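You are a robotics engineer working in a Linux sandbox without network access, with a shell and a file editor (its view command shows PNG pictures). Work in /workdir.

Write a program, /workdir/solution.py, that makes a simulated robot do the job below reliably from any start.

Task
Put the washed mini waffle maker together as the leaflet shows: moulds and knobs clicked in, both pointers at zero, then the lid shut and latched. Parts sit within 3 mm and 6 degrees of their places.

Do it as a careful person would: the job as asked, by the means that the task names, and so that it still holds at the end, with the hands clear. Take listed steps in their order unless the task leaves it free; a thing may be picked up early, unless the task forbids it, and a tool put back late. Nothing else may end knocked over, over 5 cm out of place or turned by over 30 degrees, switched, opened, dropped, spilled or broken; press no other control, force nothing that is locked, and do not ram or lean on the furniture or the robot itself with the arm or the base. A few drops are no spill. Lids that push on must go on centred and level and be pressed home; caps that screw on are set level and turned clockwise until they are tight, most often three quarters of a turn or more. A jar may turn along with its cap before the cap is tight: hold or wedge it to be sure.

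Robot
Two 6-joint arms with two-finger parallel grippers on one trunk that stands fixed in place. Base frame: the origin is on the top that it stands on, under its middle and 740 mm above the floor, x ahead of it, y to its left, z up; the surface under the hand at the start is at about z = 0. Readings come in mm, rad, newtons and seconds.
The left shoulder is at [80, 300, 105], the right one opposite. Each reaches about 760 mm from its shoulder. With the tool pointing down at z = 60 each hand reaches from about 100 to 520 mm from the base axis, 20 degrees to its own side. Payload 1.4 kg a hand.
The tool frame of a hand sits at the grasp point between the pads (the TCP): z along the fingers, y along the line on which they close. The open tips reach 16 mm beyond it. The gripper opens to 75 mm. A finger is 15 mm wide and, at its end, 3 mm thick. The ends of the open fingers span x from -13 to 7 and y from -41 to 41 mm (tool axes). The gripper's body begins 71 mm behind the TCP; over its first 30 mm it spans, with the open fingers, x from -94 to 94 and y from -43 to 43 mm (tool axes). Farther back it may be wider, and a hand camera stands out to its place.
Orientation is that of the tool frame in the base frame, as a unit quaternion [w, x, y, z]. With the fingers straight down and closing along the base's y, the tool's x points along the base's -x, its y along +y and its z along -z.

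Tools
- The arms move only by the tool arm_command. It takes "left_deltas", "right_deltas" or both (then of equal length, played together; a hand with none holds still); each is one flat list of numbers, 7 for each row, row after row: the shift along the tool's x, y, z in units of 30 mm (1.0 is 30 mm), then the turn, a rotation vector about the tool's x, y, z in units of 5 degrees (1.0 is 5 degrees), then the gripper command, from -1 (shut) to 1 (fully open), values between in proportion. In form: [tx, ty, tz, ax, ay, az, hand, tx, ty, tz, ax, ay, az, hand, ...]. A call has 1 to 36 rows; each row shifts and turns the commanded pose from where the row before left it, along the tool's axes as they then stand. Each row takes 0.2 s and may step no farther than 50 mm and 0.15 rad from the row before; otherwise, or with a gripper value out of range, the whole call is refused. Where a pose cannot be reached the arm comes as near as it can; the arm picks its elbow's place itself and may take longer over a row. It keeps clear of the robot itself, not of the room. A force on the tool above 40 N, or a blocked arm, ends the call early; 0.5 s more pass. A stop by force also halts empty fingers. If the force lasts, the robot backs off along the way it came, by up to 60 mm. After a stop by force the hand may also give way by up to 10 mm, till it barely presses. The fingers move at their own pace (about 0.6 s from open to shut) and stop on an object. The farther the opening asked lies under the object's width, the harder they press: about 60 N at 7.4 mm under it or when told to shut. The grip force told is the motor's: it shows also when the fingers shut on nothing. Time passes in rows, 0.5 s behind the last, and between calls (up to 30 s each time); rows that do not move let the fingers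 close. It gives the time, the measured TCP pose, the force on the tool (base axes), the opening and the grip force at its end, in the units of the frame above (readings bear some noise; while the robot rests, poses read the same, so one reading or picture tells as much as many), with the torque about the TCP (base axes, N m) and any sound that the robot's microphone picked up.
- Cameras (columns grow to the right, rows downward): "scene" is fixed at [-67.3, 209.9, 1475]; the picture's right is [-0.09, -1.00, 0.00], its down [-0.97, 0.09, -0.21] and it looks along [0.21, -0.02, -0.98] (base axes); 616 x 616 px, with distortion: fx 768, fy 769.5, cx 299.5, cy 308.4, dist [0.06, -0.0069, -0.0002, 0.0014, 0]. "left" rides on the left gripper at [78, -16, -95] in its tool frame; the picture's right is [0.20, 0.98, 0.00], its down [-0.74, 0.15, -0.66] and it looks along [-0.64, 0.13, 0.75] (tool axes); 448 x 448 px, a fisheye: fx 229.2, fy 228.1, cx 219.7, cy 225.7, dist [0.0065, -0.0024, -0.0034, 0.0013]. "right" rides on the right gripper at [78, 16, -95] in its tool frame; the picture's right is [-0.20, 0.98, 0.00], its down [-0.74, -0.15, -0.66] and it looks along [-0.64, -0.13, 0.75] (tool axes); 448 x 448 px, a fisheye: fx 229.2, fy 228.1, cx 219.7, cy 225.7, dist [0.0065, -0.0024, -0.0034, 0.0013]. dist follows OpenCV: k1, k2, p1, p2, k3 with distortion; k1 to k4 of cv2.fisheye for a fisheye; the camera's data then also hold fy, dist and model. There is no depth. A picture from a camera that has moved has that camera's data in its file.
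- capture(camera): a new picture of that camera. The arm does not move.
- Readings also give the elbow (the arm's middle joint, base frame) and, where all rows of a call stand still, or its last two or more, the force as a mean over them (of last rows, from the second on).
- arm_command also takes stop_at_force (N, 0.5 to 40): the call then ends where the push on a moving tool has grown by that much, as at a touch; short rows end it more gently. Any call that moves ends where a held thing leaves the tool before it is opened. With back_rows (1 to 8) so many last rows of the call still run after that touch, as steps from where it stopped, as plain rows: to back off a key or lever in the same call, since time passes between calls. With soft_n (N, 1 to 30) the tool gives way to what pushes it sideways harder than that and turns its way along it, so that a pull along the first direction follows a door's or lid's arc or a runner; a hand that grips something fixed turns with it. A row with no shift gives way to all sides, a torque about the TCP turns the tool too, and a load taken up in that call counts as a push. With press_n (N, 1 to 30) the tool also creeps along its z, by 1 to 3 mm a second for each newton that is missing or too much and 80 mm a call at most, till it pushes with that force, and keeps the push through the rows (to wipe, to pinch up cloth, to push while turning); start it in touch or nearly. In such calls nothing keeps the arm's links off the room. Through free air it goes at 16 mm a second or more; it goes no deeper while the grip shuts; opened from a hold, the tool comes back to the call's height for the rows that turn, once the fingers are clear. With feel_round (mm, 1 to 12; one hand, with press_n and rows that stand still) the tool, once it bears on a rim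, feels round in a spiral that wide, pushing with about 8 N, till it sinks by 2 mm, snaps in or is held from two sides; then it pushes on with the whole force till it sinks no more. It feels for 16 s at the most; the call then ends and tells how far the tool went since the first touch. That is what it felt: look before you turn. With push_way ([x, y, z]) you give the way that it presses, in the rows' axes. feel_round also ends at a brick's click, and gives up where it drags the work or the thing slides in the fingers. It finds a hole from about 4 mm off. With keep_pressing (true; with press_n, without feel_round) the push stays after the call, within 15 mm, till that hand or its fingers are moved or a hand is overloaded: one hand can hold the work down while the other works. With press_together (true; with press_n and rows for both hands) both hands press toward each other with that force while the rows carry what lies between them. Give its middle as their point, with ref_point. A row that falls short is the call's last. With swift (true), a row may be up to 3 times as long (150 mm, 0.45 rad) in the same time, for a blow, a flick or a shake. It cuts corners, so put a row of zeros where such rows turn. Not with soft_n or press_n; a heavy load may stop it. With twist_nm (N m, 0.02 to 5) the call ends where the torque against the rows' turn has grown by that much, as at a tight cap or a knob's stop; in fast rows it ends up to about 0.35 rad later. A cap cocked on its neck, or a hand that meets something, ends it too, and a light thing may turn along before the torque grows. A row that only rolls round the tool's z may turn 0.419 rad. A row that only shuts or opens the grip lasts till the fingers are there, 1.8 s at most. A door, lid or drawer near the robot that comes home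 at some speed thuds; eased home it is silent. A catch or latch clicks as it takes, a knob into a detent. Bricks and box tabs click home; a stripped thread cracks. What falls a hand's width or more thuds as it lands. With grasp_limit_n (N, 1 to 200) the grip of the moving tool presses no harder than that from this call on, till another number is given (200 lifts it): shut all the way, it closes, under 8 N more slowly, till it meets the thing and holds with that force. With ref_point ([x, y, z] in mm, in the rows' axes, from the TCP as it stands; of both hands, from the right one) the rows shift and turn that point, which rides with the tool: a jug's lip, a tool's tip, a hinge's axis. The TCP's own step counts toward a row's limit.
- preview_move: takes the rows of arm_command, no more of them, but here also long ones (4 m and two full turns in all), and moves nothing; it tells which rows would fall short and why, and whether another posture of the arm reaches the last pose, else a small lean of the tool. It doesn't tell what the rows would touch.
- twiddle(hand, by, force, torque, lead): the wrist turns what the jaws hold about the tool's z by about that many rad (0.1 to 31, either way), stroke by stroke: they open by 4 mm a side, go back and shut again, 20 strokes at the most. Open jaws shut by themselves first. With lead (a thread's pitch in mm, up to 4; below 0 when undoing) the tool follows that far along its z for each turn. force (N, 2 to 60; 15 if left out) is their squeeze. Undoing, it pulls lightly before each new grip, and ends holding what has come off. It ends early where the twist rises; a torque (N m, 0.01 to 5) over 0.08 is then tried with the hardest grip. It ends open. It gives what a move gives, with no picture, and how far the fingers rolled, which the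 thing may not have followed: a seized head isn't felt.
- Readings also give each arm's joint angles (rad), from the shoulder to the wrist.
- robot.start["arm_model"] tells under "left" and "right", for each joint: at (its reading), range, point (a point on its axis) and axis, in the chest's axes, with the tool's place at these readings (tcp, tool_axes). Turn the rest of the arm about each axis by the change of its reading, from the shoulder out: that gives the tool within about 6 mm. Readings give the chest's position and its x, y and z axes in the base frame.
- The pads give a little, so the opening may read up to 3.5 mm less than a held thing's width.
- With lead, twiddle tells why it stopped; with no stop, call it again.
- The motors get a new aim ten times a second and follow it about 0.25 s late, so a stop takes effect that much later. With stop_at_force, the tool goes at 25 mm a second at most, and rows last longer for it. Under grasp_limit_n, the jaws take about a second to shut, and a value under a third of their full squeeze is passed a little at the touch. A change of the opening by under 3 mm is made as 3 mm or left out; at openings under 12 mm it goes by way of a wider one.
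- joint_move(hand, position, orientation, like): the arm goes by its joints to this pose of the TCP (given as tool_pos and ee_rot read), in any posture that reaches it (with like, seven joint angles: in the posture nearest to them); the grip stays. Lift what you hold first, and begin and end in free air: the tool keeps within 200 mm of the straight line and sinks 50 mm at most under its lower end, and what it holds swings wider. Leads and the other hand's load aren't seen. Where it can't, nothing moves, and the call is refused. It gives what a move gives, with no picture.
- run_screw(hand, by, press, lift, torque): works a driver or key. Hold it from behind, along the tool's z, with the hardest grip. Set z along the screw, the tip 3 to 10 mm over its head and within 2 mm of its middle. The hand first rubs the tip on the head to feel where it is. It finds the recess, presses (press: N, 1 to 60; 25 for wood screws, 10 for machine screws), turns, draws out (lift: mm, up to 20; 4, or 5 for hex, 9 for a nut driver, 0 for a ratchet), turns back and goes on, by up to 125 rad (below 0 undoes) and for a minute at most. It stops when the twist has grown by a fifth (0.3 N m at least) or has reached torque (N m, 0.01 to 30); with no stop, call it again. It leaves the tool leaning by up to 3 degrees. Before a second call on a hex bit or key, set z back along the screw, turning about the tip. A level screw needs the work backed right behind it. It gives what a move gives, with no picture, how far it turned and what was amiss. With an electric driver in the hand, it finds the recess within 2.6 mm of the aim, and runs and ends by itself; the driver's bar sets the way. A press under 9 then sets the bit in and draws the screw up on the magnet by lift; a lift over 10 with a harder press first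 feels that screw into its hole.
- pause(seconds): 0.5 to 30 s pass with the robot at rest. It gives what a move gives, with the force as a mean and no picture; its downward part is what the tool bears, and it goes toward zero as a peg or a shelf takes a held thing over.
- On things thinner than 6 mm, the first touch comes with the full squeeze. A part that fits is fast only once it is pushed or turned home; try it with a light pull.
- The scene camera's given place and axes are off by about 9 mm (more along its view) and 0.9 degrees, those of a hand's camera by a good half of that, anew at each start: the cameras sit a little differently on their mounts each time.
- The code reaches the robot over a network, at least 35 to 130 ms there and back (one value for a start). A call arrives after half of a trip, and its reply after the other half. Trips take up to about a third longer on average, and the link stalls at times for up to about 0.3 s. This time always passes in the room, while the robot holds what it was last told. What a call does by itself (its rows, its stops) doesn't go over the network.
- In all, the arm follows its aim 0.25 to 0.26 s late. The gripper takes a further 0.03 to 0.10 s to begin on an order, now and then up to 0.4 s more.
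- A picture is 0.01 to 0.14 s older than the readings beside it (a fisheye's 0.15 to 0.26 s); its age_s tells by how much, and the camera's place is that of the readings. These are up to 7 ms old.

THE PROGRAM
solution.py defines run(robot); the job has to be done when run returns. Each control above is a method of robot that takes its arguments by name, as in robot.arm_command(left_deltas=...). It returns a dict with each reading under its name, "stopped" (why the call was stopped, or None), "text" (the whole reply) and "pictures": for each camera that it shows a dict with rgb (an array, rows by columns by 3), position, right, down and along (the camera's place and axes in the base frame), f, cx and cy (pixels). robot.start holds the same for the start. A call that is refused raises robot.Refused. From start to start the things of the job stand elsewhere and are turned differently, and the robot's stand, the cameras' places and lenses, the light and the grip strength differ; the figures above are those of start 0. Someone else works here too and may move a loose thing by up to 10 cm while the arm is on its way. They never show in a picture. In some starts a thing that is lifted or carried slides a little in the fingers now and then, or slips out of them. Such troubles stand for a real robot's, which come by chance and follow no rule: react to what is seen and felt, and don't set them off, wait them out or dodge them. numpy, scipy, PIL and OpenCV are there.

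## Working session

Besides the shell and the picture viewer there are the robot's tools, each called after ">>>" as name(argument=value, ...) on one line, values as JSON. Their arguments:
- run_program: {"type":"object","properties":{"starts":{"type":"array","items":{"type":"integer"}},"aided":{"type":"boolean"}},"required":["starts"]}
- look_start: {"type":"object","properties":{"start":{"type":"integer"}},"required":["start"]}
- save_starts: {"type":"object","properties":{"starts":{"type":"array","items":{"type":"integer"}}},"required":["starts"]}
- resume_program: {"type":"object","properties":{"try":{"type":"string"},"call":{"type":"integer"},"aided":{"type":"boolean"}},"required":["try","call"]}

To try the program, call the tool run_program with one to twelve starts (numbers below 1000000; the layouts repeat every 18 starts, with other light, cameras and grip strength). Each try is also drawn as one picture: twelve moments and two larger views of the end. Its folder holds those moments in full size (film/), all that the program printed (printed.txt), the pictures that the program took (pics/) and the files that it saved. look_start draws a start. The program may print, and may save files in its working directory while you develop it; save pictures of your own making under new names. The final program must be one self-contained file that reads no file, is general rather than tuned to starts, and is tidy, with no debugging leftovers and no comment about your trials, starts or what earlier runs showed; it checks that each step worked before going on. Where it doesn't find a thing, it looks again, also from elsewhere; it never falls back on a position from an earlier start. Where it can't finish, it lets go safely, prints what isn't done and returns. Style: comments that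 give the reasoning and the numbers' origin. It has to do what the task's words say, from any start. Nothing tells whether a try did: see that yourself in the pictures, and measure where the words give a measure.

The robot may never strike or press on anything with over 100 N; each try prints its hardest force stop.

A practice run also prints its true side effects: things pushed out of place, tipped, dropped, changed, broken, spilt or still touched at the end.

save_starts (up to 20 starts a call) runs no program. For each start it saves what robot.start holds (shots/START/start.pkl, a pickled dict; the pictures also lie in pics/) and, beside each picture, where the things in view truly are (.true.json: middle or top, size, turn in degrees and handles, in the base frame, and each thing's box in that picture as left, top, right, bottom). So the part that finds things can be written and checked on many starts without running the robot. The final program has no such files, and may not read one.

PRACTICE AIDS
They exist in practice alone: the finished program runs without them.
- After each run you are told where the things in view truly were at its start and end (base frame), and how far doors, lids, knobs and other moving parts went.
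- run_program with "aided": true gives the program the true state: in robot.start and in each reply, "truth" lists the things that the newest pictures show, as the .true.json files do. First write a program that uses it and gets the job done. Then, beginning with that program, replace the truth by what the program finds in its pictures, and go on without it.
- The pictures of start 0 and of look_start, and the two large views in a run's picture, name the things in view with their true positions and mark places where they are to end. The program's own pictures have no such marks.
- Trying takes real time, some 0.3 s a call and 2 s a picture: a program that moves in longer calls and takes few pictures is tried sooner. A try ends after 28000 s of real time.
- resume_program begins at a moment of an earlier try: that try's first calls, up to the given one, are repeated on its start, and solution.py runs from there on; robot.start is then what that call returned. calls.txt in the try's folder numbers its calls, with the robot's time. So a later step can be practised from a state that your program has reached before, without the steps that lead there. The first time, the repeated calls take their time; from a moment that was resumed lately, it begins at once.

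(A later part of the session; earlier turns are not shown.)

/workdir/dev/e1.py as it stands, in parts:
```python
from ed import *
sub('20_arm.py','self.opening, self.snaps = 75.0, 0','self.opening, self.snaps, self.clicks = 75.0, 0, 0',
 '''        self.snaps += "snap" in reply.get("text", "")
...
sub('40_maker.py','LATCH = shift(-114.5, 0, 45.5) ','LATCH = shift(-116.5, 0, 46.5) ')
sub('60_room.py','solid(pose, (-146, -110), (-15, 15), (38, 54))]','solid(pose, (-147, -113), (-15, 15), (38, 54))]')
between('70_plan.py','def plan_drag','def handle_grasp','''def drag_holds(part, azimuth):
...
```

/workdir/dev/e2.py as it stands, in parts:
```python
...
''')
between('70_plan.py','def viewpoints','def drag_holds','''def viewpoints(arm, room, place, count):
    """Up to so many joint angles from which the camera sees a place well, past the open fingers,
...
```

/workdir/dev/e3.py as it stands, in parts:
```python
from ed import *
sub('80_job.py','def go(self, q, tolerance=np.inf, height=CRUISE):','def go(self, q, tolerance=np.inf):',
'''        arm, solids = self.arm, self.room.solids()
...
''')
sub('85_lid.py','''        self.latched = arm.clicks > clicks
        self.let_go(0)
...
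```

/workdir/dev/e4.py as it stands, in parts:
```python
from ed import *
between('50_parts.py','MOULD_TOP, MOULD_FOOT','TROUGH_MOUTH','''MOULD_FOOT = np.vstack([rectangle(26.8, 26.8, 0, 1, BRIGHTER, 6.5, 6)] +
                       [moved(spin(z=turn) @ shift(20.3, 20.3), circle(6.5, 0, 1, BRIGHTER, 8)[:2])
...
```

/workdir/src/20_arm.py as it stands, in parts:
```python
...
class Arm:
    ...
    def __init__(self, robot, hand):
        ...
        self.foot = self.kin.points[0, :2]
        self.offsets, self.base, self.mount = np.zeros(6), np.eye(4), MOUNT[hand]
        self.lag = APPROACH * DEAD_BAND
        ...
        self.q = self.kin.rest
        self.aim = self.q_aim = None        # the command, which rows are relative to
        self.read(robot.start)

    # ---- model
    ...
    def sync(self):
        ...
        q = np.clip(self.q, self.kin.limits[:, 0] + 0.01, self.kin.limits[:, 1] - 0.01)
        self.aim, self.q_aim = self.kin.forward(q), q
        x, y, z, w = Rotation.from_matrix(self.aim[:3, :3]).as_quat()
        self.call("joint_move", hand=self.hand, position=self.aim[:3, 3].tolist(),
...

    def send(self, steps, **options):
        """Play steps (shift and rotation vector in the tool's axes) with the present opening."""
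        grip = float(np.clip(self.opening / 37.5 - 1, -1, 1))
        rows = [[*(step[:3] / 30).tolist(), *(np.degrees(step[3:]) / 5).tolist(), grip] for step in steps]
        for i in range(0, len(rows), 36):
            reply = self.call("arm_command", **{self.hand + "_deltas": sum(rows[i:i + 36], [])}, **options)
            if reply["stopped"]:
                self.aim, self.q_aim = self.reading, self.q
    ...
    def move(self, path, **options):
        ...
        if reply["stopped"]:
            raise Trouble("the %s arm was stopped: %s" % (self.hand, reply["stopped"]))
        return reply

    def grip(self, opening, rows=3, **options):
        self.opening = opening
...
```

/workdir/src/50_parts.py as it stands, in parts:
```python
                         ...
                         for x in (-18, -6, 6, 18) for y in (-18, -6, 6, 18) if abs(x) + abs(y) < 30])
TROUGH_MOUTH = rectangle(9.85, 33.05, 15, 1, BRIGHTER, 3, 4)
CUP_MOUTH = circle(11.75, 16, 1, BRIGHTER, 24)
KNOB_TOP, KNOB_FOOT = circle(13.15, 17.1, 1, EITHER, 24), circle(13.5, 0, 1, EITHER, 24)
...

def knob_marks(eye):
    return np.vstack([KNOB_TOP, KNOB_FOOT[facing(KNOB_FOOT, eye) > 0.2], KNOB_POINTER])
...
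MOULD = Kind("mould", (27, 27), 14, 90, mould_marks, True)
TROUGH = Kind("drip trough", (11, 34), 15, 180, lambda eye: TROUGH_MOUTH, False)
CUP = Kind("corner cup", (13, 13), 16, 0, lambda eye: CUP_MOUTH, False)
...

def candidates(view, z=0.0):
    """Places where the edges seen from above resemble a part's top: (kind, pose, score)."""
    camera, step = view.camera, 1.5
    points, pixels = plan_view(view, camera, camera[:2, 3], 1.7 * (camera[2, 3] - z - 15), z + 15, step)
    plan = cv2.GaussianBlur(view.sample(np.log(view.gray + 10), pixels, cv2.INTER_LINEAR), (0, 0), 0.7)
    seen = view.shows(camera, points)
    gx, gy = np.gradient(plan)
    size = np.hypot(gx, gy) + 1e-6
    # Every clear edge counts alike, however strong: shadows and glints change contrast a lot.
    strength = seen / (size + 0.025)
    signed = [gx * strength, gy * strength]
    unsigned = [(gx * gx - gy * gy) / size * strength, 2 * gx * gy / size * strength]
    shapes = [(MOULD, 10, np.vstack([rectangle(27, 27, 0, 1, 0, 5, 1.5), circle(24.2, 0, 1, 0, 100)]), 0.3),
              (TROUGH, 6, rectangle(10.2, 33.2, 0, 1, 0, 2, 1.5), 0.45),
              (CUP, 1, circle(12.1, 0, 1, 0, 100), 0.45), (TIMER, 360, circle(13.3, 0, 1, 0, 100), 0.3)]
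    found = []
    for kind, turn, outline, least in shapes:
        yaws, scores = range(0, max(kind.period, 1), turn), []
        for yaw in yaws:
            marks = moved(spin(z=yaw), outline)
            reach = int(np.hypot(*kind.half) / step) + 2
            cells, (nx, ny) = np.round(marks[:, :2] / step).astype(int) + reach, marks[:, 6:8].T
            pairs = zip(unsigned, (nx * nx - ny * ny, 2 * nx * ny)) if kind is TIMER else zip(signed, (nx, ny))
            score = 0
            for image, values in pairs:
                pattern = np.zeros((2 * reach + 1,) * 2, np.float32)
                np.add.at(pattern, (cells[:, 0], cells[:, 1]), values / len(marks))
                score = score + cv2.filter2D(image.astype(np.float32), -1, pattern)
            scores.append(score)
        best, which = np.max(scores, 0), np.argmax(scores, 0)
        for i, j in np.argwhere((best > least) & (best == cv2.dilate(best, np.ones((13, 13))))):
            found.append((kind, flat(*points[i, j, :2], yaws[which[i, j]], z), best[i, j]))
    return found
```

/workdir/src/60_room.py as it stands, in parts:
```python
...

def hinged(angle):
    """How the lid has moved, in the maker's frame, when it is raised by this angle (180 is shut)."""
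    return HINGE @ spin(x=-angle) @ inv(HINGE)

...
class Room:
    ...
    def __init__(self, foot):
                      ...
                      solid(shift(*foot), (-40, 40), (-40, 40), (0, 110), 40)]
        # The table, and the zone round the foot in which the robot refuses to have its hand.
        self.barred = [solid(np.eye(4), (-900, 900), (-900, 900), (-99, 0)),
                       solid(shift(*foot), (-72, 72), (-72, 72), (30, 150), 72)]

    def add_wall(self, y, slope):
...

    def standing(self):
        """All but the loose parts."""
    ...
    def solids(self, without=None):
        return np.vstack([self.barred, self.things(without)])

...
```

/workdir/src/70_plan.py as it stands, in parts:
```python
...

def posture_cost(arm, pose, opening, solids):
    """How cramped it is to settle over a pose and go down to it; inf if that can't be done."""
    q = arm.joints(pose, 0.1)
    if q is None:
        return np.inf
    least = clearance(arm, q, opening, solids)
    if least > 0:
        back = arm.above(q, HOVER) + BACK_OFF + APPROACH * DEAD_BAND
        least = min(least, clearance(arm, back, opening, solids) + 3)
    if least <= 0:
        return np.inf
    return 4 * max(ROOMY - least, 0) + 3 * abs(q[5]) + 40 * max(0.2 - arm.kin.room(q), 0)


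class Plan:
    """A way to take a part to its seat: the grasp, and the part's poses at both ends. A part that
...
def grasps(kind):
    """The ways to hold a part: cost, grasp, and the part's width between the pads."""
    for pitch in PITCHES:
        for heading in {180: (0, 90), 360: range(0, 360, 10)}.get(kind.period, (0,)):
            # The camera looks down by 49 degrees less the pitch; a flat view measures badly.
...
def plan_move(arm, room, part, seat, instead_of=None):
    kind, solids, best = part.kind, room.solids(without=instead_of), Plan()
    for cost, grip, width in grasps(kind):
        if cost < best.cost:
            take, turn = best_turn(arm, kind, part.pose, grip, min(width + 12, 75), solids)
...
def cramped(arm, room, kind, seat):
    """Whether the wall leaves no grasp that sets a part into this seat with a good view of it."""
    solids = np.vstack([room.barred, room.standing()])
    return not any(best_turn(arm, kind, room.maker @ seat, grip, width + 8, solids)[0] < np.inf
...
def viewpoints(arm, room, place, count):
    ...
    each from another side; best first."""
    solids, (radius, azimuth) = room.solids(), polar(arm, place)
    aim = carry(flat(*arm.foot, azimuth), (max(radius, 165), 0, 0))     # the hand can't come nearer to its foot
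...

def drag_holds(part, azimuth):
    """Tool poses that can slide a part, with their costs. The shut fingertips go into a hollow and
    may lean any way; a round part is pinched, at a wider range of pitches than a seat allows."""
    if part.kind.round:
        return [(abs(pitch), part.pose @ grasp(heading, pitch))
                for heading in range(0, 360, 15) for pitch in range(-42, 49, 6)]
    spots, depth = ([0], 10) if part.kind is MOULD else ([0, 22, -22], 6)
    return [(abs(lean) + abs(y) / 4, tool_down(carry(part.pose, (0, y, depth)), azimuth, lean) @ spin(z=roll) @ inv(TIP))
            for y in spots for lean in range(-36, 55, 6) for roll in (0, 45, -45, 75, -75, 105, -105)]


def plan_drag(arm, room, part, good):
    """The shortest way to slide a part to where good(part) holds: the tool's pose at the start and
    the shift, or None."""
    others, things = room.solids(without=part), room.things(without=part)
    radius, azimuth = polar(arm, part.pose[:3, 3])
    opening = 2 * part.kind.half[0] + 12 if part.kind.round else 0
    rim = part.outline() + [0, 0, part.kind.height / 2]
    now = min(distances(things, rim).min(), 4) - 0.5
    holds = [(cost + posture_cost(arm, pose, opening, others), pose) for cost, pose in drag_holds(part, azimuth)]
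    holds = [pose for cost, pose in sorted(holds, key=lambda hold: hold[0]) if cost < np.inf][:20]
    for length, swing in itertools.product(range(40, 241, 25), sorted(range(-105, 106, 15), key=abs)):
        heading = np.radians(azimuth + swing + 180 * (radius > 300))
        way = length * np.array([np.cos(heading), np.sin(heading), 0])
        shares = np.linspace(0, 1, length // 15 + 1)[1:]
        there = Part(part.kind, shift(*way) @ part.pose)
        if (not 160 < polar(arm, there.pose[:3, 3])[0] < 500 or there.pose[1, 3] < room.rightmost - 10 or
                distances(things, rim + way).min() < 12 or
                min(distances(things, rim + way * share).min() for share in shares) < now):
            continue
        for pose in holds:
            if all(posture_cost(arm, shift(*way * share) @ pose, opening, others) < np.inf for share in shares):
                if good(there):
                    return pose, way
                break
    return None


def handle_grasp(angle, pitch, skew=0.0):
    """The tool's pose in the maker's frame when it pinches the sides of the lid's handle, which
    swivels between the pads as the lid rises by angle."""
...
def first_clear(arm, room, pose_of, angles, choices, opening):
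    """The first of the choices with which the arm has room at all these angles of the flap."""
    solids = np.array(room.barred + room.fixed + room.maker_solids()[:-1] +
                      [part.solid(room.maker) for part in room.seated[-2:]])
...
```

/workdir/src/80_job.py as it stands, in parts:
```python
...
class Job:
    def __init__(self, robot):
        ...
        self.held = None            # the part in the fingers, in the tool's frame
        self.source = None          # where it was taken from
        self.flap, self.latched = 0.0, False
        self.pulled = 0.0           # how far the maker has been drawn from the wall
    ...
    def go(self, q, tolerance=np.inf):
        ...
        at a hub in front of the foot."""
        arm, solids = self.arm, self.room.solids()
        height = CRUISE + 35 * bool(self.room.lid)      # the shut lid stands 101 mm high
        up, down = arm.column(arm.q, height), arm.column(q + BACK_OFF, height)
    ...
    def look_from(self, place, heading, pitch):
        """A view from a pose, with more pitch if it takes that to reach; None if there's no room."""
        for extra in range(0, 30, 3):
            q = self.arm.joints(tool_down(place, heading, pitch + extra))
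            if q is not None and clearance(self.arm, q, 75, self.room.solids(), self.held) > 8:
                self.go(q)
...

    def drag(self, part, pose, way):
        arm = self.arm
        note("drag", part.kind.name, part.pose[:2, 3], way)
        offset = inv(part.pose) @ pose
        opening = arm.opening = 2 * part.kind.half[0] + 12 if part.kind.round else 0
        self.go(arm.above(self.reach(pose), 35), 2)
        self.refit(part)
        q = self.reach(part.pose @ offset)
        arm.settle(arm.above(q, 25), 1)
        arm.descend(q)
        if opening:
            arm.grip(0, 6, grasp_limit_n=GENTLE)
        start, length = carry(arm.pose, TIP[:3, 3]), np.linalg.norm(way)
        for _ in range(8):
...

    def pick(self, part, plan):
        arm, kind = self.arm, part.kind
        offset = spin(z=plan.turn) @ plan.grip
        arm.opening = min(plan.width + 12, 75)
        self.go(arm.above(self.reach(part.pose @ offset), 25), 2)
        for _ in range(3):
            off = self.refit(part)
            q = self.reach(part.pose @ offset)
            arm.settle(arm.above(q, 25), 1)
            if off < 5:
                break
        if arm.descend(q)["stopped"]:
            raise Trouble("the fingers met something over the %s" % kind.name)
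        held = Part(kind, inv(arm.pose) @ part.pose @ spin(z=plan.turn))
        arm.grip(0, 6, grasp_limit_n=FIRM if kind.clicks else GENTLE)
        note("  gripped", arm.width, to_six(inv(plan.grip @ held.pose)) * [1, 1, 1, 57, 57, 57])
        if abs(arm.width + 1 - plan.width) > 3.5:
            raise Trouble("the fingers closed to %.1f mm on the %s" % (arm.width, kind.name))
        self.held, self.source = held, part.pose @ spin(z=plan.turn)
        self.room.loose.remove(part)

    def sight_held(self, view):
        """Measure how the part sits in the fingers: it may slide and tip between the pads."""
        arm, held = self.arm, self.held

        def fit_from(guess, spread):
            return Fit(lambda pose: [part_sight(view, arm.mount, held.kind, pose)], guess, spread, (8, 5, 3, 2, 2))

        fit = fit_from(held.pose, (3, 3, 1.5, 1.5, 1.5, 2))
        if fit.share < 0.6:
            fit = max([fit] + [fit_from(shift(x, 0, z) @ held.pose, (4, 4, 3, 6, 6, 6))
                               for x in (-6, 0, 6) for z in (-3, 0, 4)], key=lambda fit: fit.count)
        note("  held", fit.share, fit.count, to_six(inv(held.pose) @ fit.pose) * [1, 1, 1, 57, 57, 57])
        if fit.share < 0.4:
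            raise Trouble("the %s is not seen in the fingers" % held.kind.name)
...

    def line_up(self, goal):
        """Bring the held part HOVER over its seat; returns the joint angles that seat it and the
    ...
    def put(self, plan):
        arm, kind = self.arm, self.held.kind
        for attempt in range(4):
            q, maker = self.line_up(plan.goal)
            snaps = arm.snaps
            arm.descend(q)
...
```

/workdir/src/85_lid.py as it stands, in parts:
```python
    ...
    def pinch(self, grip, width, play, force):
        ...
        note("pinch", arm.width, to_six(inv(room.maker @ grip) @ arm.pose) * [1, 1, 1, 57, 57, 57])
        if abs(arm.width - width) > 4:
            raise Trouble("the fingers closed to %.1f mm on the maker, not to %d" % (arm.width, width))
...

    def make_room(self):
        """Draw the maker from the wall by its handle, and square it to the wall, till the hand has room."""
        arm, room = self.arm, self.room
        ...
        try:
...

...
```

View /workdir/v/a.png

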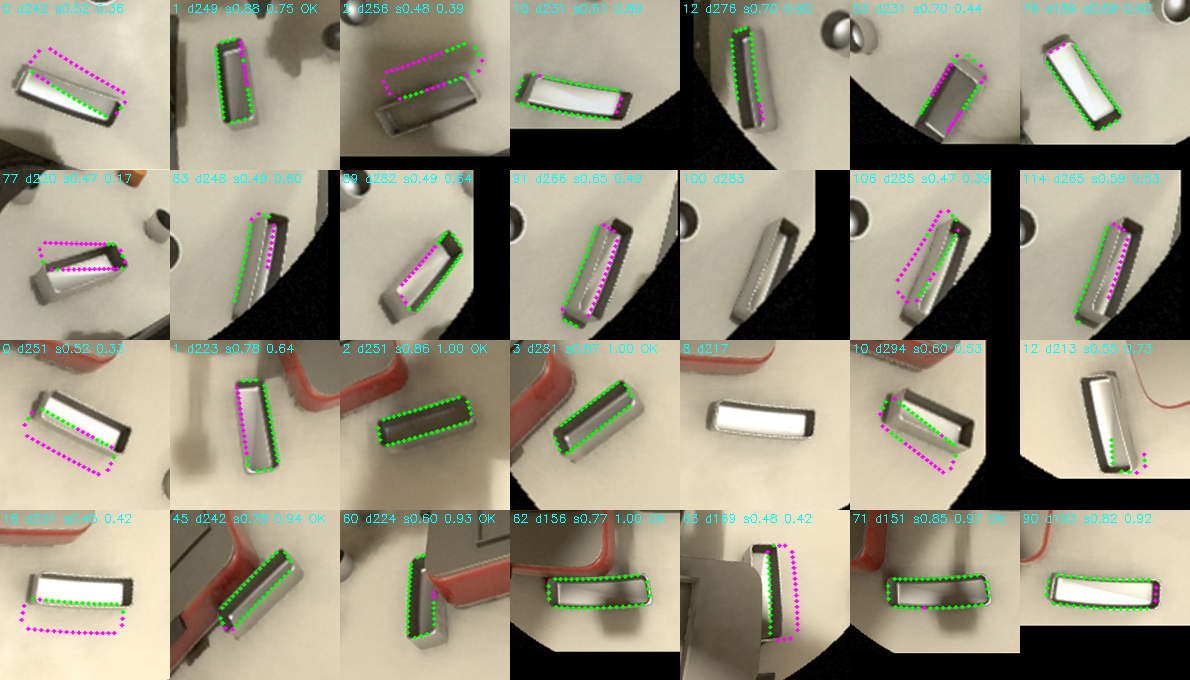

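```bash
cd /workdir/dev && cat > e5.py <<'E'
from ed import *
sub('50_parts.py',
"TROUGH_MOUTH = rectangle(9.85, 33.05, 15, 1, BRIGHTER, 3, 4)\n",
"TROUGH_MOUTH, TROUGH_FOOT = rectangle(10.1, 33.3, 15, 1, BRIGHTER, 3, 4), rectangle(11, 34, 0, 1, BRIGHTER, 4, 4)\n",
"def knob_marks(eye):",
'''def trough_marks(eye):
    """A trough's walls are dull, but its steel floor may mirror the lamp behind the near rim."""
    mouth, wall = TROUGH_MOUTH.copy(), facing(TROUGH_MOUTH, eye)
    mouth[wall > 0, 9] = EITHER
    return np.vstack([mouth, TROUGH_FOOT[wall > 0.15]])


def knob_marks(eye):''',
"lambda eye: TROUGH_MOUTH, False","trough_marks, False")
between('50_parts.py','def candidates(view, z=0.0):',None,'''def candidates(view, z=0.0):
    """Places where the edges seen from above resemble a part: (kind, pose, score)."""
    camera, step, fields = view.camera, 1.5, []
    for level in (z, z + 15):       # the parts' feet and their tops
        points, pixels = plan_view(view, camera, camera[:2, 3], 1.7 * (camera[2, 3] - z - 15), level, step)
        gx, gy = np.gradient(cv2.GaussianBlur(view.sample(np.log(view.gray + 10), pixels, cv2.INTER_LINEAR), (0, 0), 0.7))
        # Every clear edge counts alike, however strong: shadows and glints change contrast a lot.
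        fields.append((gx + 1j * gy) * view.shows(camera, points) / (np.hypot(gx, gy) + 0.025))
    feet, tops = fields
    toward = (camera[:2, 3] - points[..., :2]) @ [1, 1j]

    def match(field, marks, power=1):
        """Mean agreement of the edges with the marks; power 2 disregards which side is brighter."""
        reach = int(np.abs(marks[:, :2]).max() / step) + 2
        pattern = np.zeros((2 * reach + 1,) * 2, complex)
        np.add.at(pattern, tuple(np.round(marks[:, :2] / step).astype(int).T + reach), (marks[:, 6:8] @ [1, 1j]) ** power)
        field = field ** power / (np.abs(field) + 1e-6) ** (power - 1)
        return sum(cv2.filter2D(part(field).astype(np.float32), -1, part(pattern) / len(marks)) for part in (np.real, np.imag))

    def silhouette(marks):
        """The same for the outline of a box: its foot on the near sides, its top on the far ones."""
        sides = [marks[marks[:, 6:8] @ normal > 0.9] for normal in np.unique(marks[:, 6:8], axis=0)]
        return sum(match(np.where((toward / complex(*side[0, 6:8])).real > 0, feet, tops), side) * len(side)
                   for side in sides) / len(marks)

    mould = np.vstack([rectangle(27, 27, 0, 1, 0, 5, 1.5), circle(24.2, 0, 1, 0, 100)])
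    shapes = [(MOULD, 10, mould, lambda marks: match(tops, marks), 0.3),
              (TROUGH, 6, rectangle(10.5, 33.5, 0, 1, 0, 2, 1.5), silhouette, 0.45),
              (CUP, 1, circle(12.1, 0, 1, 0, 100), lambda marks: match(tops, marks), 0.45),
              (TIMER, 360, circle(13.3, 0, 1, 0, 100), lambda marks: match(tops, marks, 2), 0.3)]
    found = []
    for kind, turn, outline, score, least in shapes:
        yaws = range(0, max(kind.period, 1), turn)
        scores = [score(moved(spin(z=yaw), outline)) for yaw in yaws]
        best, which = np.max(scores, 0), np.argmax(scores, 0)
        for i, j in np.argwhere((best > least) & (best == cv2.dilate(best, np.ones((13, 13))))):
            found.append((kind, flat(*points[i, j, :2], yaws[which[i, j]], z), best[i, j]))
    return found

''')
E
python e5.py && python build.py && time python t55.py
```

```text
[14, 14]
real	1m37.755s
user	2m23.917s
sys	0m1.499s
```

View /workdir/v/a.png

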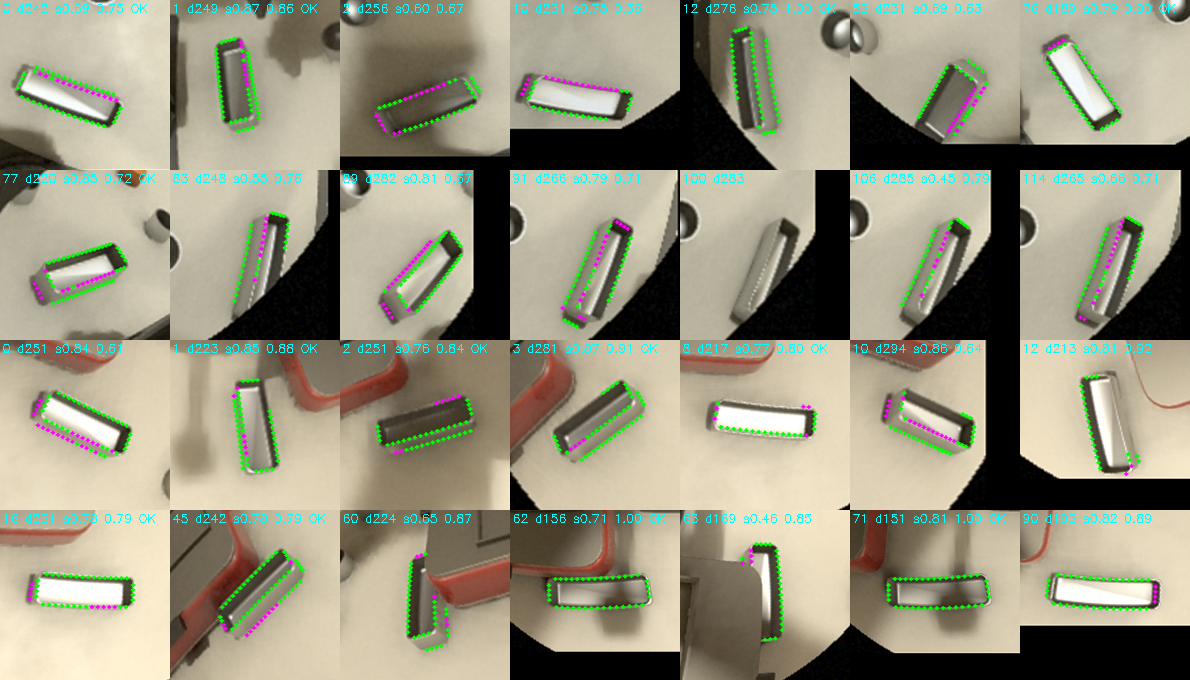

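```bash
cd /workdir/dev && cat > t56.py <<'E'
"""labelled trough candidates"""
from w import *
import multiprocessing as mp
core.note=lambda *w:None
def views(name):
    if name[:3]=='033':
        R=Run(name); j=R[17].job; tr=[t for i in range(17) for t in R.L[i][3] or []]; out=[]
        for i in range(len(R)):
            if not R.L[i][0].startswith(('inspect','look_from','refit')): continue
            v=R[i]
            if i<17: j.arm.q=v.q; j.arm.width=v.width; v=View(j.arm,R.L[i][1]); v.job=j; v.truth=R.L[i][3]
            out.append((v,v.job.room.standing(),[flat(*t['centre'][:2]) for t in v.truth or [] if t['name']=='drip trough' and t['centre'][2]<12]))
        return out[:70]
    L,arm,V=load('/workdir/runs/%s/log.pkl'%name); W=L['W']; room=Room(arm.foot); room.maker=W; room.add_wall(*find_wall(V,W)[1:]); room.add_leaflets(*find_leaflets(V,W,room.wall))
    tr=[L['G']@flat(*t['centre'][:2]) for t in [t for w in V for t in w.truth]+list(L['start']['truth']) if t['name']=='drip trough']
    return [(v,room.standing(),tr) for v in V]
def work(name):
    cv2.setNumThreads(1); out=[]
    for v,S,tr in views(name):
        v.job=None; v.truth=None; v.arm.reply=None; v.arm.robot=None
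        C=[(g,s,any(gap(g,T)<16 for T in tr)) for k,g,s in candidates(v) if k is TROUGH and hidden(S,v.camera[:3,3],Part(k,g).outline()+[0,0,15]).mean()<=0.6]
        if C: out.append((name,v,S,C))
    return out
if __name__=='__main__':
    sets=[f'013_start{s}' for s in (18,19,20,21,23,24,27,29,30,34)]+[f'033_start{s}' for s in (36,42,43,51)]
    D=sum(mp.Pool(2).map(work,sets),[]); pickle.dump(D,open('/tmp/troughs.pkl','wb'))
    print(len(D),sum(c[2] for d in D for c in d[3]),sum(not c[2] for d in D for c in d[3]))
E
time python t56.py
```

```text
Still running in the background as job /tmp/bash_jobs.1000/ce04e5cc029c (pid 7734).
```

```bash
cd /workdir/runs; for s in 36 51; do echo == $s; grep -n "pull\|  maker\|TROUBLE\|cost\|STOP\|SOUND\|drag" 033_start$s/notes.txt | awk '!/  maker/ || $4<0.5' | grep -v "  pull" | cut -c1-140 | head -34; done; cd ../dev; python - <<'E'
from w import *
for r in ('033_start36','033_start51'):
    R=Run(r); last=None
    for i in range(len(R)):
        for t in R.L[i][3] or []:
            if 'maker' in t['name']:
                c=np.r_[t['centre'][:2],t['yaw']]
                if last is None or np.abs(c-last).max()>3: print(r,i,R.L[i][0],c); last=c
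E
```

```text
== 36
27:68 p18 mould [35. 35.] from [406. 182.] cost 7.31 pitch 5.00
32:77 p21   maker 0.07 7 [-0.3  0.4 -1.5  0.   0.1  0.6] [0.5 0.6 1. ]
33:77 p21 TROUBLE the arm does not reach (421, 570, 63)
51:121 p25 mould [35. 35.] from [405.5 159.2] cost 20.86 pitch 28.00
66:149 p31 mould [ 35. -35.] from [227.6  27.6] cost 5.83 pitch 5.00
75:162 p35 TROUBLE the arm does not reach (448, 487, 66)
76:178 p36 mould [ 35. -35.] from [241.3  18.9] cost 7.89 pitch 5.00
98:220 p43 mould [-35.  35.] from [368.6  85.3] cost 22.30 pitch 28.00
145:308 p57 mould [-35. -35.] from [327.    6.9] cost 3.26 pitch 5.00
159:334 p62 mould [  35.5 -148.3] from [405.4  -1.8] cost 2.49 pitch 5.00
172:358 p67 mould [  35.5 -218.3] from [119.3 109.7] cost 2.41 pitch 0.00
186:382 p72 mould [ -34.5 -148.3] from [521.   81.4] cost 10.88 pitch 20.00
199:408 p77 mould [ -34.5 -218.3] from [508.4   4.3] cost 7.28 pitch 20.00
227:459 p87 drip trough [84.  0.] from [249.  323.1] cost 20.29 pitch 15.00
239:483 p92 drag drip trough [141.6 268.6] [ 56.5 -70.    0. ]
245:508 p96 drag drip trough [151.5 252.1] [ 57.6 -30.2   0. ]
== 51
33:75 p18 mould [35. 35.] from [232.3   4.1] cost 5.04 pitch 5.00
47:97 p23 mould [ 35. -35.] from [331.7  37.8] cost 5.82 pitch 5.00
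50:104 p24   STOP stopped in row 10 (left hand): the held thing left the tool; the commanded pose is now the measured one
51:104 p24 TROUBLE the left arm was stopped: stopped in row 10 (left hand): the held thing left the tool; the commanded pose is now the meas
53:113 p27 mould [ 35. -35.] from [442.5  86.1] cost 2.82 pitch 5.00
67:138 p32 mould [-35.  35.] from [381.6 100.5] cost 4.36 pitch 5.00
107:210 p45 mould [-35. -35.] from [171.8 129.1] cost 6.70 pitch 5.00
121:236 p50 mould [  35.5 -148.3] from [425.7  -0.1] cost 4.82 pitch 10.00
134:258 p55 mould [  35.5 -218.3] from [527.8  76.5] cost 6.76 pitch 15.00
148:285 p60 drag mould [414.1 195.5] [-38.9  -9.4   0. ]
153:300 p63 mould [ -34.5 -148.3] from [360.3 180.6] cost 5.38 pitch 5.00
157:310 p65   maker 0.29 104 [-5.5 -1.7  2.5 -0.4 -0.   1.2] [0.3 0.2 0.2]
168:341 p70 TROUBLE the mould does not come to rest over its seat
169:368 p71 mould [ -34.5 -148.3] from [361.5 173.5] cost 2.01 pitch 5.00
182:390 p76 drag mould [632.4   0.1] [-146.1   76.6    0. ]
189:412 p78 mould [ -34.5 -218.3] from [483.1  78.7] cost 3.10 pitch 10.00
226:488 p96 drip trough [84.  0.] from [182.8 452.4] cost 17.51 pitch 20.00
238:546 p118 drip trough [-84.   0.] from [416.1 417.7] cost 31.87 pitch 20.00
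240:548 p119 TROUBLE the drip trough is not seen under the hand
241:556 p122 drag drip trough [328.9 510.2] [-51.2 -40.    0. ]
033_start36 0 look_from<survey [382. 513. -92.]
033_start36 16 make_room<install [383. 493. -92.]
033_start36 21 line_up<put [382. 525. -81.]
033_start36 24 make_room<install [382. 516. -89.]
033_start51 0 look_from<survey [352. 510. -84.]Traceback (most recent call last):
  File "<stdin>", line 7, in <module>
KeyError: 'yaw'
```

```bash
cd /workdir/runs; sed -n 1,26p 033_start36/notes.txt | cut -c1-130; cat /tmp/bash_jobs.1000/ce04e5cc029c/stdout
```

```text
29 p13 calibrated 5 0.88
29 p13 maker [396.4 515.5] -2.10 wall 622.00
31 p14 (drip 141.00 268.00 0.70) (moul 119.00 111.00 1.20) (corn 477.00 78.00 0.20) (moul 226.00 30.00 2.00) (moul 326.00 10.00 2.
31 p14 STATE x t 74.90
33 p15   maker 1.00 33 [-1.2 -1.2 -1.2 -0.5 -0.1  0. ] [2.4 3.2 0.8]
37 p15 pinch 42.10 [-0.4 -0.6 -1.   0.1  0.3 -0. ]
38 p15   pull 4.28 [ 0.5 -1.2 -0.6] [-2.9  5.1  1. ]
39 p15   pull 8.88 [ 0.2 -2.1 -0.9] [-3.9  7.5  0.9]
40 p15   pull 8.22 [ 0.3 -2.8 -1.2] [-4.   7.4  0.2]
41 p15   pull 7.64 [ 0.4 -3.4 -1.1] [-3.2  8.8  2.2]
42 p15   pull 11.65 [-0.8 -4.8 -1.5] [-5.7 10.8  0.9]
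43 p15   pull 10.77 [-1.  -5.8 -1.8] [-5.6 11.6  0.3]
44 p15   pull 10.10 [-1.4 -6.5 -1.7] [-5.7 13.5  0.4]
45 p15   pull 13.55 [-2.5 -8.6 -2. ] [-5.7 15.6  0.1]
46 p15   pull 10.37 [ -2.1 -11.8  -2.2] [-5.9 15.2 -1. ]
47 p15   pull 9.23 [ -2.7 -13.1  -1.9] [-6.8 15.2 -0.9]
48 p15   pull 10.70 [ -1.7 -16.8  -2.2] [-5.7 15.1  0. ]
49 p15   pull 10.60 [ -1.7 -16.9  -2.1] [-4.8 14.6 -0.2]
50 p15   pull 10.58 [ -1.6 -16.9  -2.1] [-5.3 15.2  1.1]
51 p15   pull 10.56 [ -3.7 -22.9  -2.4] [-6.1 13.9 -0.3]
52 p15   pull 9.67 [ -2.5 -23.5  -2.3] [-8.7 14.9 -0.9]
53 p15   pull 8.81 [ -1.8 -24.3  -2.6] [-8.2 13.3 -1.1]
54 p15   pull 11.71 [ -1.5 -26.7  -2.4] [-7.4 14.8 -1.1]
55 p15   pull 10.94 [ -1.7 -27.5  -2.2] [-6.4 15.8 -0.9]
56 p15   pull 10.54 [ -1.6 -27.9  -2.2] [-5.7 14.7 -0.2]
64 p16   maker 0.80 68 [-0.1  7.2 -1.2 -0.8  0.1 -0.4] [2.  2.1 0.6]
```

```bash
cd /workdir/dev && cat > e6.py <<'E'
from ed import *
sub('20_arm.py',
'''        self.offsets, self.base, self.mount =''',
'''        # Round its foot the robot bars the hand from a zone of roughly this size.
        self.guard = solid(shift(*self.foot), (-72, 72), (-72, 72), (30, 150), 72)[None]
        self.offsets, self.base, self.mount =''',
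'''    def send(self, steps, **options):
        """Play steps (shift and rotation vector in the tool's axes) with the present opening."""
        grip = float(np.clip(self.opening / 37.5 - 1, -1, 1))
        rows = [[*(step[:3] / 30).tolist(), *(np.degrees(step[3:]) / 5).tolist(), grip] for step in steps]
        for i in range(0, len(rows), 36):
            reply = self.call("arm_command", **{self.hand + "_deltas": sum(rows[i:i + 36], [])}, **options)
''','''    def rows(self, steps, opening):
        """The robot's argument for steps: shifts and rotation vectors in the tool's axes."""
        grip = np.clip(opening / 37.5 - 1, -1, 1)
        rows = [[*step[:3] / 30, *np.degrees(step[3:]) / 5, grip] for step in steps]
        return {self.hand + "_deltas": np.ravel(rows).tolist()}

    def allows(self, stations, opening):
        """Ask the robot whether it lets the hand come in to these joint angles near its body."""
        outside = np.r_[stations[0][0], self.kin.rest[1:4], stations[0][4:]]
        path = [*np.linspace(self.q_aim, outside, 5)[1:], *np.linspace(outside, stations[0], 4)[1:-1], *stations]
        poses = [self.aim] + [self.kin.forward(q) for q in path]
        steps = [to_six(inv(a) @ b) for a, b in zip(poses, poses[1:])]
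        return "would meet" not in self.robot.preview_move(**self.rows(steps, opening))["text"]

    def send(self, steps, **options):
        """Play steps with the present opening."""
        for i in range(0, len(steps), 36):
            reply = self.call("arm_command", **self.rows(steps[i:i + 36], self.opening), **options)
            self.cut_short |= "out of reach" in reply["text"]
''',
'''        self.aim = self.q_aim = None        # the command, which rows are relative to
''','''        self.aim = self.q_aim = None        # the command, which rows are relative to
        self.cut_short = False              # whether the robot has altered the command
''',
'''        self.aim, self.q_aim = self.kin.forward(q), q
''','''        self.aim, self.q_aim, self.cut_short = self.kin.forward(q), q, False
''',
'''            raise Trouble("the %s arm was stopped: %s" % (self.hand, reply["stopped"]))
''','''            raise Trouble("the %s arm was stopped: %s" % (self.hand, reply["stopped"]))
        if self.cut_short:
            self.sync()
''')
sub('60_room.py',
'''        # The table, and the zone round the foot in which the robot refuses to have its hand.
        self.barred = [solid(np.eye(4), (-900, 900), (-900, 900), (-99, 0)),
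                       solid(shift(*foot), (-72, 72), (-72, 72), (30, 150), 72)]
''','',
'''np.vstack([self.barred, self.things(without)])''','''np.vstack([TABLE, self.things(without)])''',
'''

def hinged(angle):''','''TABLE = solid(np.eye(4), (-900, 900), (-900, 900), (-99, 0))


def hinged(angle):''',
'''    def standing(self):''','''    def overhangs(self, part):
        """Whether the open lid's tab or handle would catch a part as it is lifted off the table."""
        return distances(np.array(self.maker_solids()[3:5]), part.outline() + [0, 0, 30]).min() < 6

    def standing(self):''')
between('70_plan.py','def posture_cost(','class Plan:','''def posture_cost(arm, pose, opening, solids):
    """How cramped it is to settle over a pose and go down to it; inf if that can't be done."""
    q = arm.joints(pose, 0.1)
    least = -1 if q is None else clearance(arm, q, opening, solids)
    if least <= 0:
        return np.inf
    back = arm.above(q, HOVER) + BACK_OFF + APPROACH * DEAD_BAND
    least, near = min(least, clearance(arm, back, opening, solids) + 3), clearance(arm, q, opening, arm.guard)
    # The guard's shape is only known to about 20 mm, so the robot is asked in case of doubt.
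    if least <= 0 or near < -25 or near < 15 and not arm.allows([back, q], opening):
        return np.inf
    return 4 * max(ROOMY - least, 0) + max(ROOMY - near, 0) + 3 * abs(q[5]) + 40 * max(0.2 - arm.kin.room(q), 0)


''')
sub('70_plan.py',
'''    for pitch in PITCHES:
''','''    # A mould takes a hard push, under which a slanting hand would slide off forward.
    for pitch in (pitch for pitch in PITCHES if kind is not MOULD or pitch <= 20):
''',
'''    for cost, grip, width in grasps(kind):
        if cost < best.cost:''','''    for cost, grip, width in () if room.overhangs(part) else grasps(kind):
        if cost < best.cost:''',
"np.vstack([room.barred, room.standing()])","np.vstack([TABLE, room.standing()])",
"    solids, (radius, azimuth) = room.solids(), polar(arm, place)","    solids, (radius, azimuth) = np.vstack([room.solids(), arm.guard]), polar(arm, place)",
"np.array(room.barred + room.fixed + room.maker_solids()[:-1] +","np.array([TABLE, *arm.guard] + room.fixed + room.maker_solids()[:-1] +")
between('70_plan.py','def drag_holds(','def handle_grasp(','''def drag_holds(part, azimuth):
    """Ways to get hold of a part for sliding it: cost, the tool's pose and the opening. Since the
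    part needn't fit a seat, the hand may lean far more than for a grasp."""
    kind = part.kind
    if kind is MOULD:       # the shut fingertips go into its hollow
        for (x, y), lean, roll in itertools.product([(0, 0)] + CORNERS, range(-36, 55, 6), (0, 45, -45, 90, -90)):
            spot = carry(part.pose, (10 * x, 10 * y, 10))
            yield abs(lean) + 15 * abs(x), tool_down(spot, azimuth, lean) @ spin(z=roll) @ inv(TIP), 0
        return
    # A trough may be pinched near an end and askew: it turns parallel as the 24 mm wide pads shut.
    spots = ([(0, heading, 0) for heading in range(0, 360, 15)] if kind.round else
             itertools.product((0, 22, -22), (90, 270), range(-40, 41, 8)))
    for (y, heading, askew), pitch, tilt in itertools.product(spots, range(-36, 43, 6), (0, 10, -10)):
        opening = 2 * kind.half[0] / np.cos(np.radians(askew)) + 24 * abs(np.tan(np.radians(askew))) + 12
        higher = max(opening / 2 * abs(np.sin(np.radians(tilt))) - 3, 0)      # for the lower finger's sake
        yield (abs(pitch) + abs(askew) / 2 + 2 * abs(tilt) + abs(y) / 3,
               part.pose @ shift(0, y, higher) @ spin(z=heading + askew) @ spin(x=tilt) @ grasp(0, pitch), opening)


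def plan_drag(arm, room, part, good):
    """The shortest way to slide a part to where good(part) holds: the tool's pose at the start,
    the opening and the shift; or None."""
    others, things = room.solids(without=part), room.things(without=part)
    radius, azimuth = polar(arm, part.pose[:3, 3])
    rim = part.outline() + [0, 0, part.kind.height / 2]
    now = min(distances(things, rim).min(), 4) - 0.5
    holds = []
    for cost, pose, opening in sorted(drag_holds(part, azimuth), key=lambda hold: hold[0]):
        cost += posture_cost(arm, pose, opening, others)
        holds += [(cost, pose, opening)] * int(cost < np.inf)
        if len(holds) == 25:
            break
    holds.sort(key=lambda hold: hold[0])
    for length, swing in itertools.product(range(40, 241, 25), sorted(range(-165, 181, 15), key=abs)):
        heading = np.radians(azimuth + swing + 180 * (radius > 300))
        way = length * np.array([np.cos(heading), np.sin(heading), 0])
        shares = np.linspace(0, 1, length // 15 + 1)[1:]
        there = Part(part.kind, shift(*way) @ part.pose)
        if (not 160 < polar(arm, there.pose[:3, 3])[0] < 500 or there.pose[1, 3] < room.rightmost - 10 or
                distances(things, rim + way).min() < 12 or
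                min(distances(things, rim + way * share).min() for share in shares) < now):
            continue
        for _, pose, opening in holds:
            if all(posture_cost(arm, shift(*way * share) @ pose, opening, others) < np.inf for share in shares):
                if good(there):
                    return pose, opening, way
                break
    return None


''')
sub('80_job.py',
"        arm, solids = self.arm, self.room.solids()\n","        arm, solids = self.arm, np.vstack([self.room.solids(), self.arm.guard])\n",
'''        for extra in range(0, 30, 3):
            q = self.arm.joints(tool_down(place, heading, pitch + extra))
            if q is not None and clearance(self.arm, q, 75, self.room.solids(), self.held) > 8:''',
'''        solids = np.vstack([self.room.solids(), self.arm.guard])
        for extra in range(0, 30, 3):
            q = self.arm.joints(tool_down(place, heading, pitch + extra))
            if q is not None and clearance(self.arm, q, 75, solids, self.held) > 8:''',
'''        self.source = None          # where it was taken from
''','''        self.gripped = None         # its pose there when the fingers shut on it
        self.source = None          # the joint angles at which it was taken
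''',
'''    def drag(self, part, pose, way):
        arm = self.arm
        note("drag", part.kind.name, part.pose[:2, 3], way)
        offset = inv(part.pose) @ pose
        opening = arm.opening = 2 * part.kind.half[0] + 12 if part.kind.round else 0
        self.go(arm.above(self.reach(pose), 35), 2)
        self.refit(part)
        q = self.reach(part.pose @ offset)
        arm.settle(arm.above(q, 25), 1)
        arm.descend(q)
        if opening:
            arm.grip(0, 6, grasp_limit_n=GENTLE)
''','''    def come_down(self, part, offset, opening):
        """Bring the tool down to a pose in a part's frame, guided by the camera."""
        arm = self.arm
        arm.opening = opening
        self.go(arm.above(self.reach(part.pose @ offset), 22), 2)
        for _ in range(3):
            off = self.refit(part)
            q = self.reach(part.pose @ offset)
            arm.settle(arm.above(q, 22), 1)
            if off < 5:
                break
        if arm.descend(q)["stopped"]:
            raise Trouble("the fingers met something over the %s" % part.kind.name)
        return q

    def drag(self, part, pose, opening, way):
        arm = self.arm
        note("drag", part.kind.name, part.pose[:2, 3], way, opening, np.degrees(to_six(inv(part.pose @ tool_down((0, 0, 0))) @ pose)[3:]))
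        self.come_down(part, inv(part.pose) @ pose, opening)
        if opening:
            arm.grip(0, 6, grasp_limit_n=GENTLE)
            note("  gripped", arm.width)
            if arm.width < part.kind.half[0]:
                raise Trouble("the fingers missed the %s" % part.kind.name)
''')
between('80_job.py','    def pick(self, part, plan):','    def line_up(self, goal):','''    def pick(self, part, plan):
        arm, kind = self.arm, part.kind
        self.source = self.come_down(part, spin(z=plan.turn) @ plan.grip, min(plan.width + 12, 75))
        off = to_six(inv(arm.pose) @ part.pose @ spin(z=plan.turn) @ plan.grip)
        arm.grip(0, 6, grasp_limit_n=FIRM if kind.clicks else GENTLE)
        note("  gripped", arm.width, off * [1, 1, 1, 57, 57, 57])
        if abs(arm.width + 1 - plan.width) > 3.5:
            raise Trouble("the fingers closed to %.1f mm on the %s" % (arm.width, kind.name))
        # The pads centre the part and square it; only what is off in their own plane remains.
        self.gripped = from_six(off * [1, 0, 1, 0, 1, 0]) @ inv(plan.grip)
        self.held = Part(kind, self.gripped)
        self.room.loose.remove(part)

    def sight_held(self, view):
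        """Measure how the part sits in the fingers: it may slide and tip in the plane of the pads."""
        held, pads = self.held, shift(z=12)
        inner = inv(pads) @ self.gripped

        def sights(pose):
            return [(view, self.arm.mount, moved(inner, part_sight(view, self.arm.mount, held.kind, pose @ inner)[2]))]

        spread = (4, 1, 4, 1, 5, 3 if held.kind.period == 360 else 1)
        fits = [Fit(sights, pads, spread, (8, 5, 3, 2, 2), start=held.pose @ inv(inner))]
        if fits[0].share < 0.6:
            fits += [Fit(sights, pads, spread, (8, 5, 3, 2, 2), start=shift(x, 0, z) @ pads)
                     for x in (-5, 0, 5) for z in (-4, 0, 5)]
        fit = max(fits, key=lambda fit: fit.count)
        off = to_six(inv(pads) @ fit.pose)
        note("  held", fit.share, fit.count, len(fits), off * [1, 1, 1, 57, 57, 57])
        if fit.share < 0.42 or abs(np.degrees(off[4])) > 6:
            raise Trouble("the %s has shifted in the fingers" % held.kind.name)
        held.pose = fit.pose @ inner

''')
sub('80_job.py',
'''        for attempt in range(4):
            q, maker = self.line_up(plan.goal)
''','''        # A part that stays on the rim is tried a little nearer and farther: the camera judges that worst.
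        for nudge in (0, -1.2, 1.2):
            q, maker = self.line_up(plan.goal @ shift(*nudge * plan.grip[:2, 0]))
''',
'''        arm, held = self.arm, self.held
        q = self.reach(self.source @ inv(held.pose), 0.0)
        self.go(arm.above(q, 25), 2)
        arm.descend(arm.above(q, 4))
        arm.press(3)
        arm.grip(min(arm.width + 12, 75))
        self.held = None
        self.room.loose.append(Part(held.kind, self.source, 1.0))
''','''        arm, pose = self.arm, self.arm.model(self.source) @ self.gripped
        self.go(arm.above(self.source, 25), 2)
        arm.descend(arm.above(self.source, 6))
        arm.press(3)
        arm.grip(min(arm.width + 12, 75))
        self.room.loose.append(Part(self.held.kind, pose, 1.0))
        self.held = None
''')
sub('85_lid.py',
"        if abs(arm.width - width) > 4:","        if not -4 < arm.width - width < 9:      # pads that stand askew read wider",
"(*(self.arm.foot + [250, -130]), 150), -25, 0)","(*(self.arm.foot + [250, -130]), 150), -25, 15)")
between('85_lid.py','    def make_room(self):','    def swing_lid(self):','''    def make_room(self):
        """Draw the maker from the wall by its handle, and square it to the wall, till the hand has room."""
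        arm, room = self.arm, self.room
        for _ in range(2):
            if min(WALL_ROOM - (room.wall - room.maker[1, 3]), MOST_PULL - self.pulled) < 5:
                return
            self.pinch(handle_grasp(*plan_lid(arm, room)[0]), 42, 18, 2 * LID_GRIP)
            start, before = arm.pose, room.maker
            # The wrist gives way by some 6 mm before the maker follows.
            length = min(WALL_ROOM - (room.wall - before[1, 3]), MOST_PULL - self.pulled) + 6
            goals = [shift(y=-length) @ before @ spin(z=-max(yaw_of(before), 0)) @ handle_grasp(0, 4, skew)
                     for skew in range(0, 27, 2)]
            goal = next((goal for goal in goals if arm.joints(goal, 0.04) is not None), goals[-1])
            for trail in arm.follow(arm.line(start, goal, 6.0), 5, 45):
                note("  pull", trail, arm.pose[:3, 3] - start[:3, 3], arm.force)
                # The maker trails its handle like a cart, so the way across turns it.
                x, y = carry(inv(before), [start[:3, 3], arm.pose[:3, 3]]).T[:2]
                room.maker = before @ flat(0, y[1] - y[0], np.degrees((x[0] - x[1]) / y[0]))
            self.let_go(60)
            arm.rise(35)
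            self.locate(arm.look())
            self.pulled += before[1, 3] - room.maker[1, 3]

''')
E
cat /tmp/bash_jobs.1000/ce04e5cc029c/stdout /tmp/bash_jobs.1000/ce04e5cc029c/stderr
```

```text
414 252 7132

real	11m22.070s
user	21m8.592s
sys	0m9.703s
```

```bash
cd /workdir/dev && python e6.py && python build.py && cat > t57.py <<'E'
from w import *
core.note=lambda *w:None
D=pickle.load(open('/tmp/troughs.pkl','rb'))
pos=[(v,S,g,s) for n,v,S,C in D for g,s,t in C if t]; neg=[(v,S,g,s) for n,v,S,C in D for g,s,t in C if not t]
if __name__=='__main__':
    b=np.arange(.45,1,.05); print(np.histogram([p[3] for p in pos],b)[0],np.histogram([p[3] for p in neg],b)[0])
    P=[p for p in pos if p[3]>.65 and np.linalg.norm(p[0].camera[:3,3]-p[2][:3,3])<260]; print(len(P))
    def mk(p):
        far,near,foot=rectangle(p[0],23.2+p[1],15,1,BRIGHTER,3,4),rectangle(p[2],23.2+p[3],15,1,EITHER,3,4),rectangle(p[4],23.2+p[5],0,1,BRIGHTER,4,4)
        return lambda eye: np.vstack([far[facing(far,eye)<=0],near[facing(near,eye)>0],foot[facing(foot,eye)>.15]])
    def ev(p):
        TROUGH.marks=mk(p); F=[fit_part(v,TROUGH,g,S,sink=3) for v,S,g,s in P]; return np.mean([f.share for f in F]),np.mean([f.pose[2,3] for f in F])
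    p=np.array([10.1,10.1,10.8,10.8,11,10.8]); best=ev(p); print(best)
    for st in (.5,.25):
      for i in range(6):
        for d in (st,-st):
            while True:
                q=p.copy(); q[i]+=d; e=ev(q)
                if e[0]<=best[0]: break
                p,best=q,e
      print(p.round(2).tolist(),best)
E
time python t57.py
```

```text
[25 27 15 18 23 23 43 46 32  0] [2907 1937 1269  674  250   66   15    9    5    0]
104
(np.float64(0.7338151808344727), np.float64(-1.6172633511954293))
[10.1, 10.1, 10.8, 9.8, 10.5, 10.3] (np.float64(0.7504719554878949), np.float64(-1.0886000147780917))
[10.1, 9.6, 10.8, 9.8, 10.5, 10.3] (np.float64(0.7546084643855236), np.float64(-0.2848581038100545))
real	0m17.409s
user	0m16.912s
sys	0m0.355s
```

```bash
cd /workdir/dev && python - <<'E'
from t57 import *
P=[p for p in pos if p[3]>.6]; P.sort(key=lambda p:np.linalg.norm(p[0].camera[:3,3]-p[2][:3,3])); H={}
ims=[]
for i,(v,S,g,s) in enumerate(P):
    f=fit_part(v,TROUGH,g,S,sink=3); m=f.marks
    for k,h in zip(zip(m[:,2],m[:,9],np.abs(m[:,7])),f.hits): H.setdefault(tuple(int(a) for a in k),[]).append(h)
    if i%7==0 and len(ims)<12:
        d=np.linalg.norm(v.camera[:3,3]-g[:3,3]); ims.append(crop(v,v.camera,g[:3,3]+[0,0,8],42*229/d,300,[(inv(f.pose)@v.camera,m[::2],f.hits[::2])],gam=1))
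print({k:(len(h),round(np.mean(h),2)) for k,h in H.items()}); save('/workdir/v/a.png',ims,4)
E
```

```text
{(15, 1, 0): (2844, np.float64(0.9)), (15, 2, 0): (2534, np.float64(0.65)), (15, 1, 1): (877, np.float64(0.88)), (0, 1, 0): (1740, np.float64(0.63)), (15, 2, 1): (530, np.float64(0.84)), (0, 1, 1): (413, np.float64(0.42))}
```

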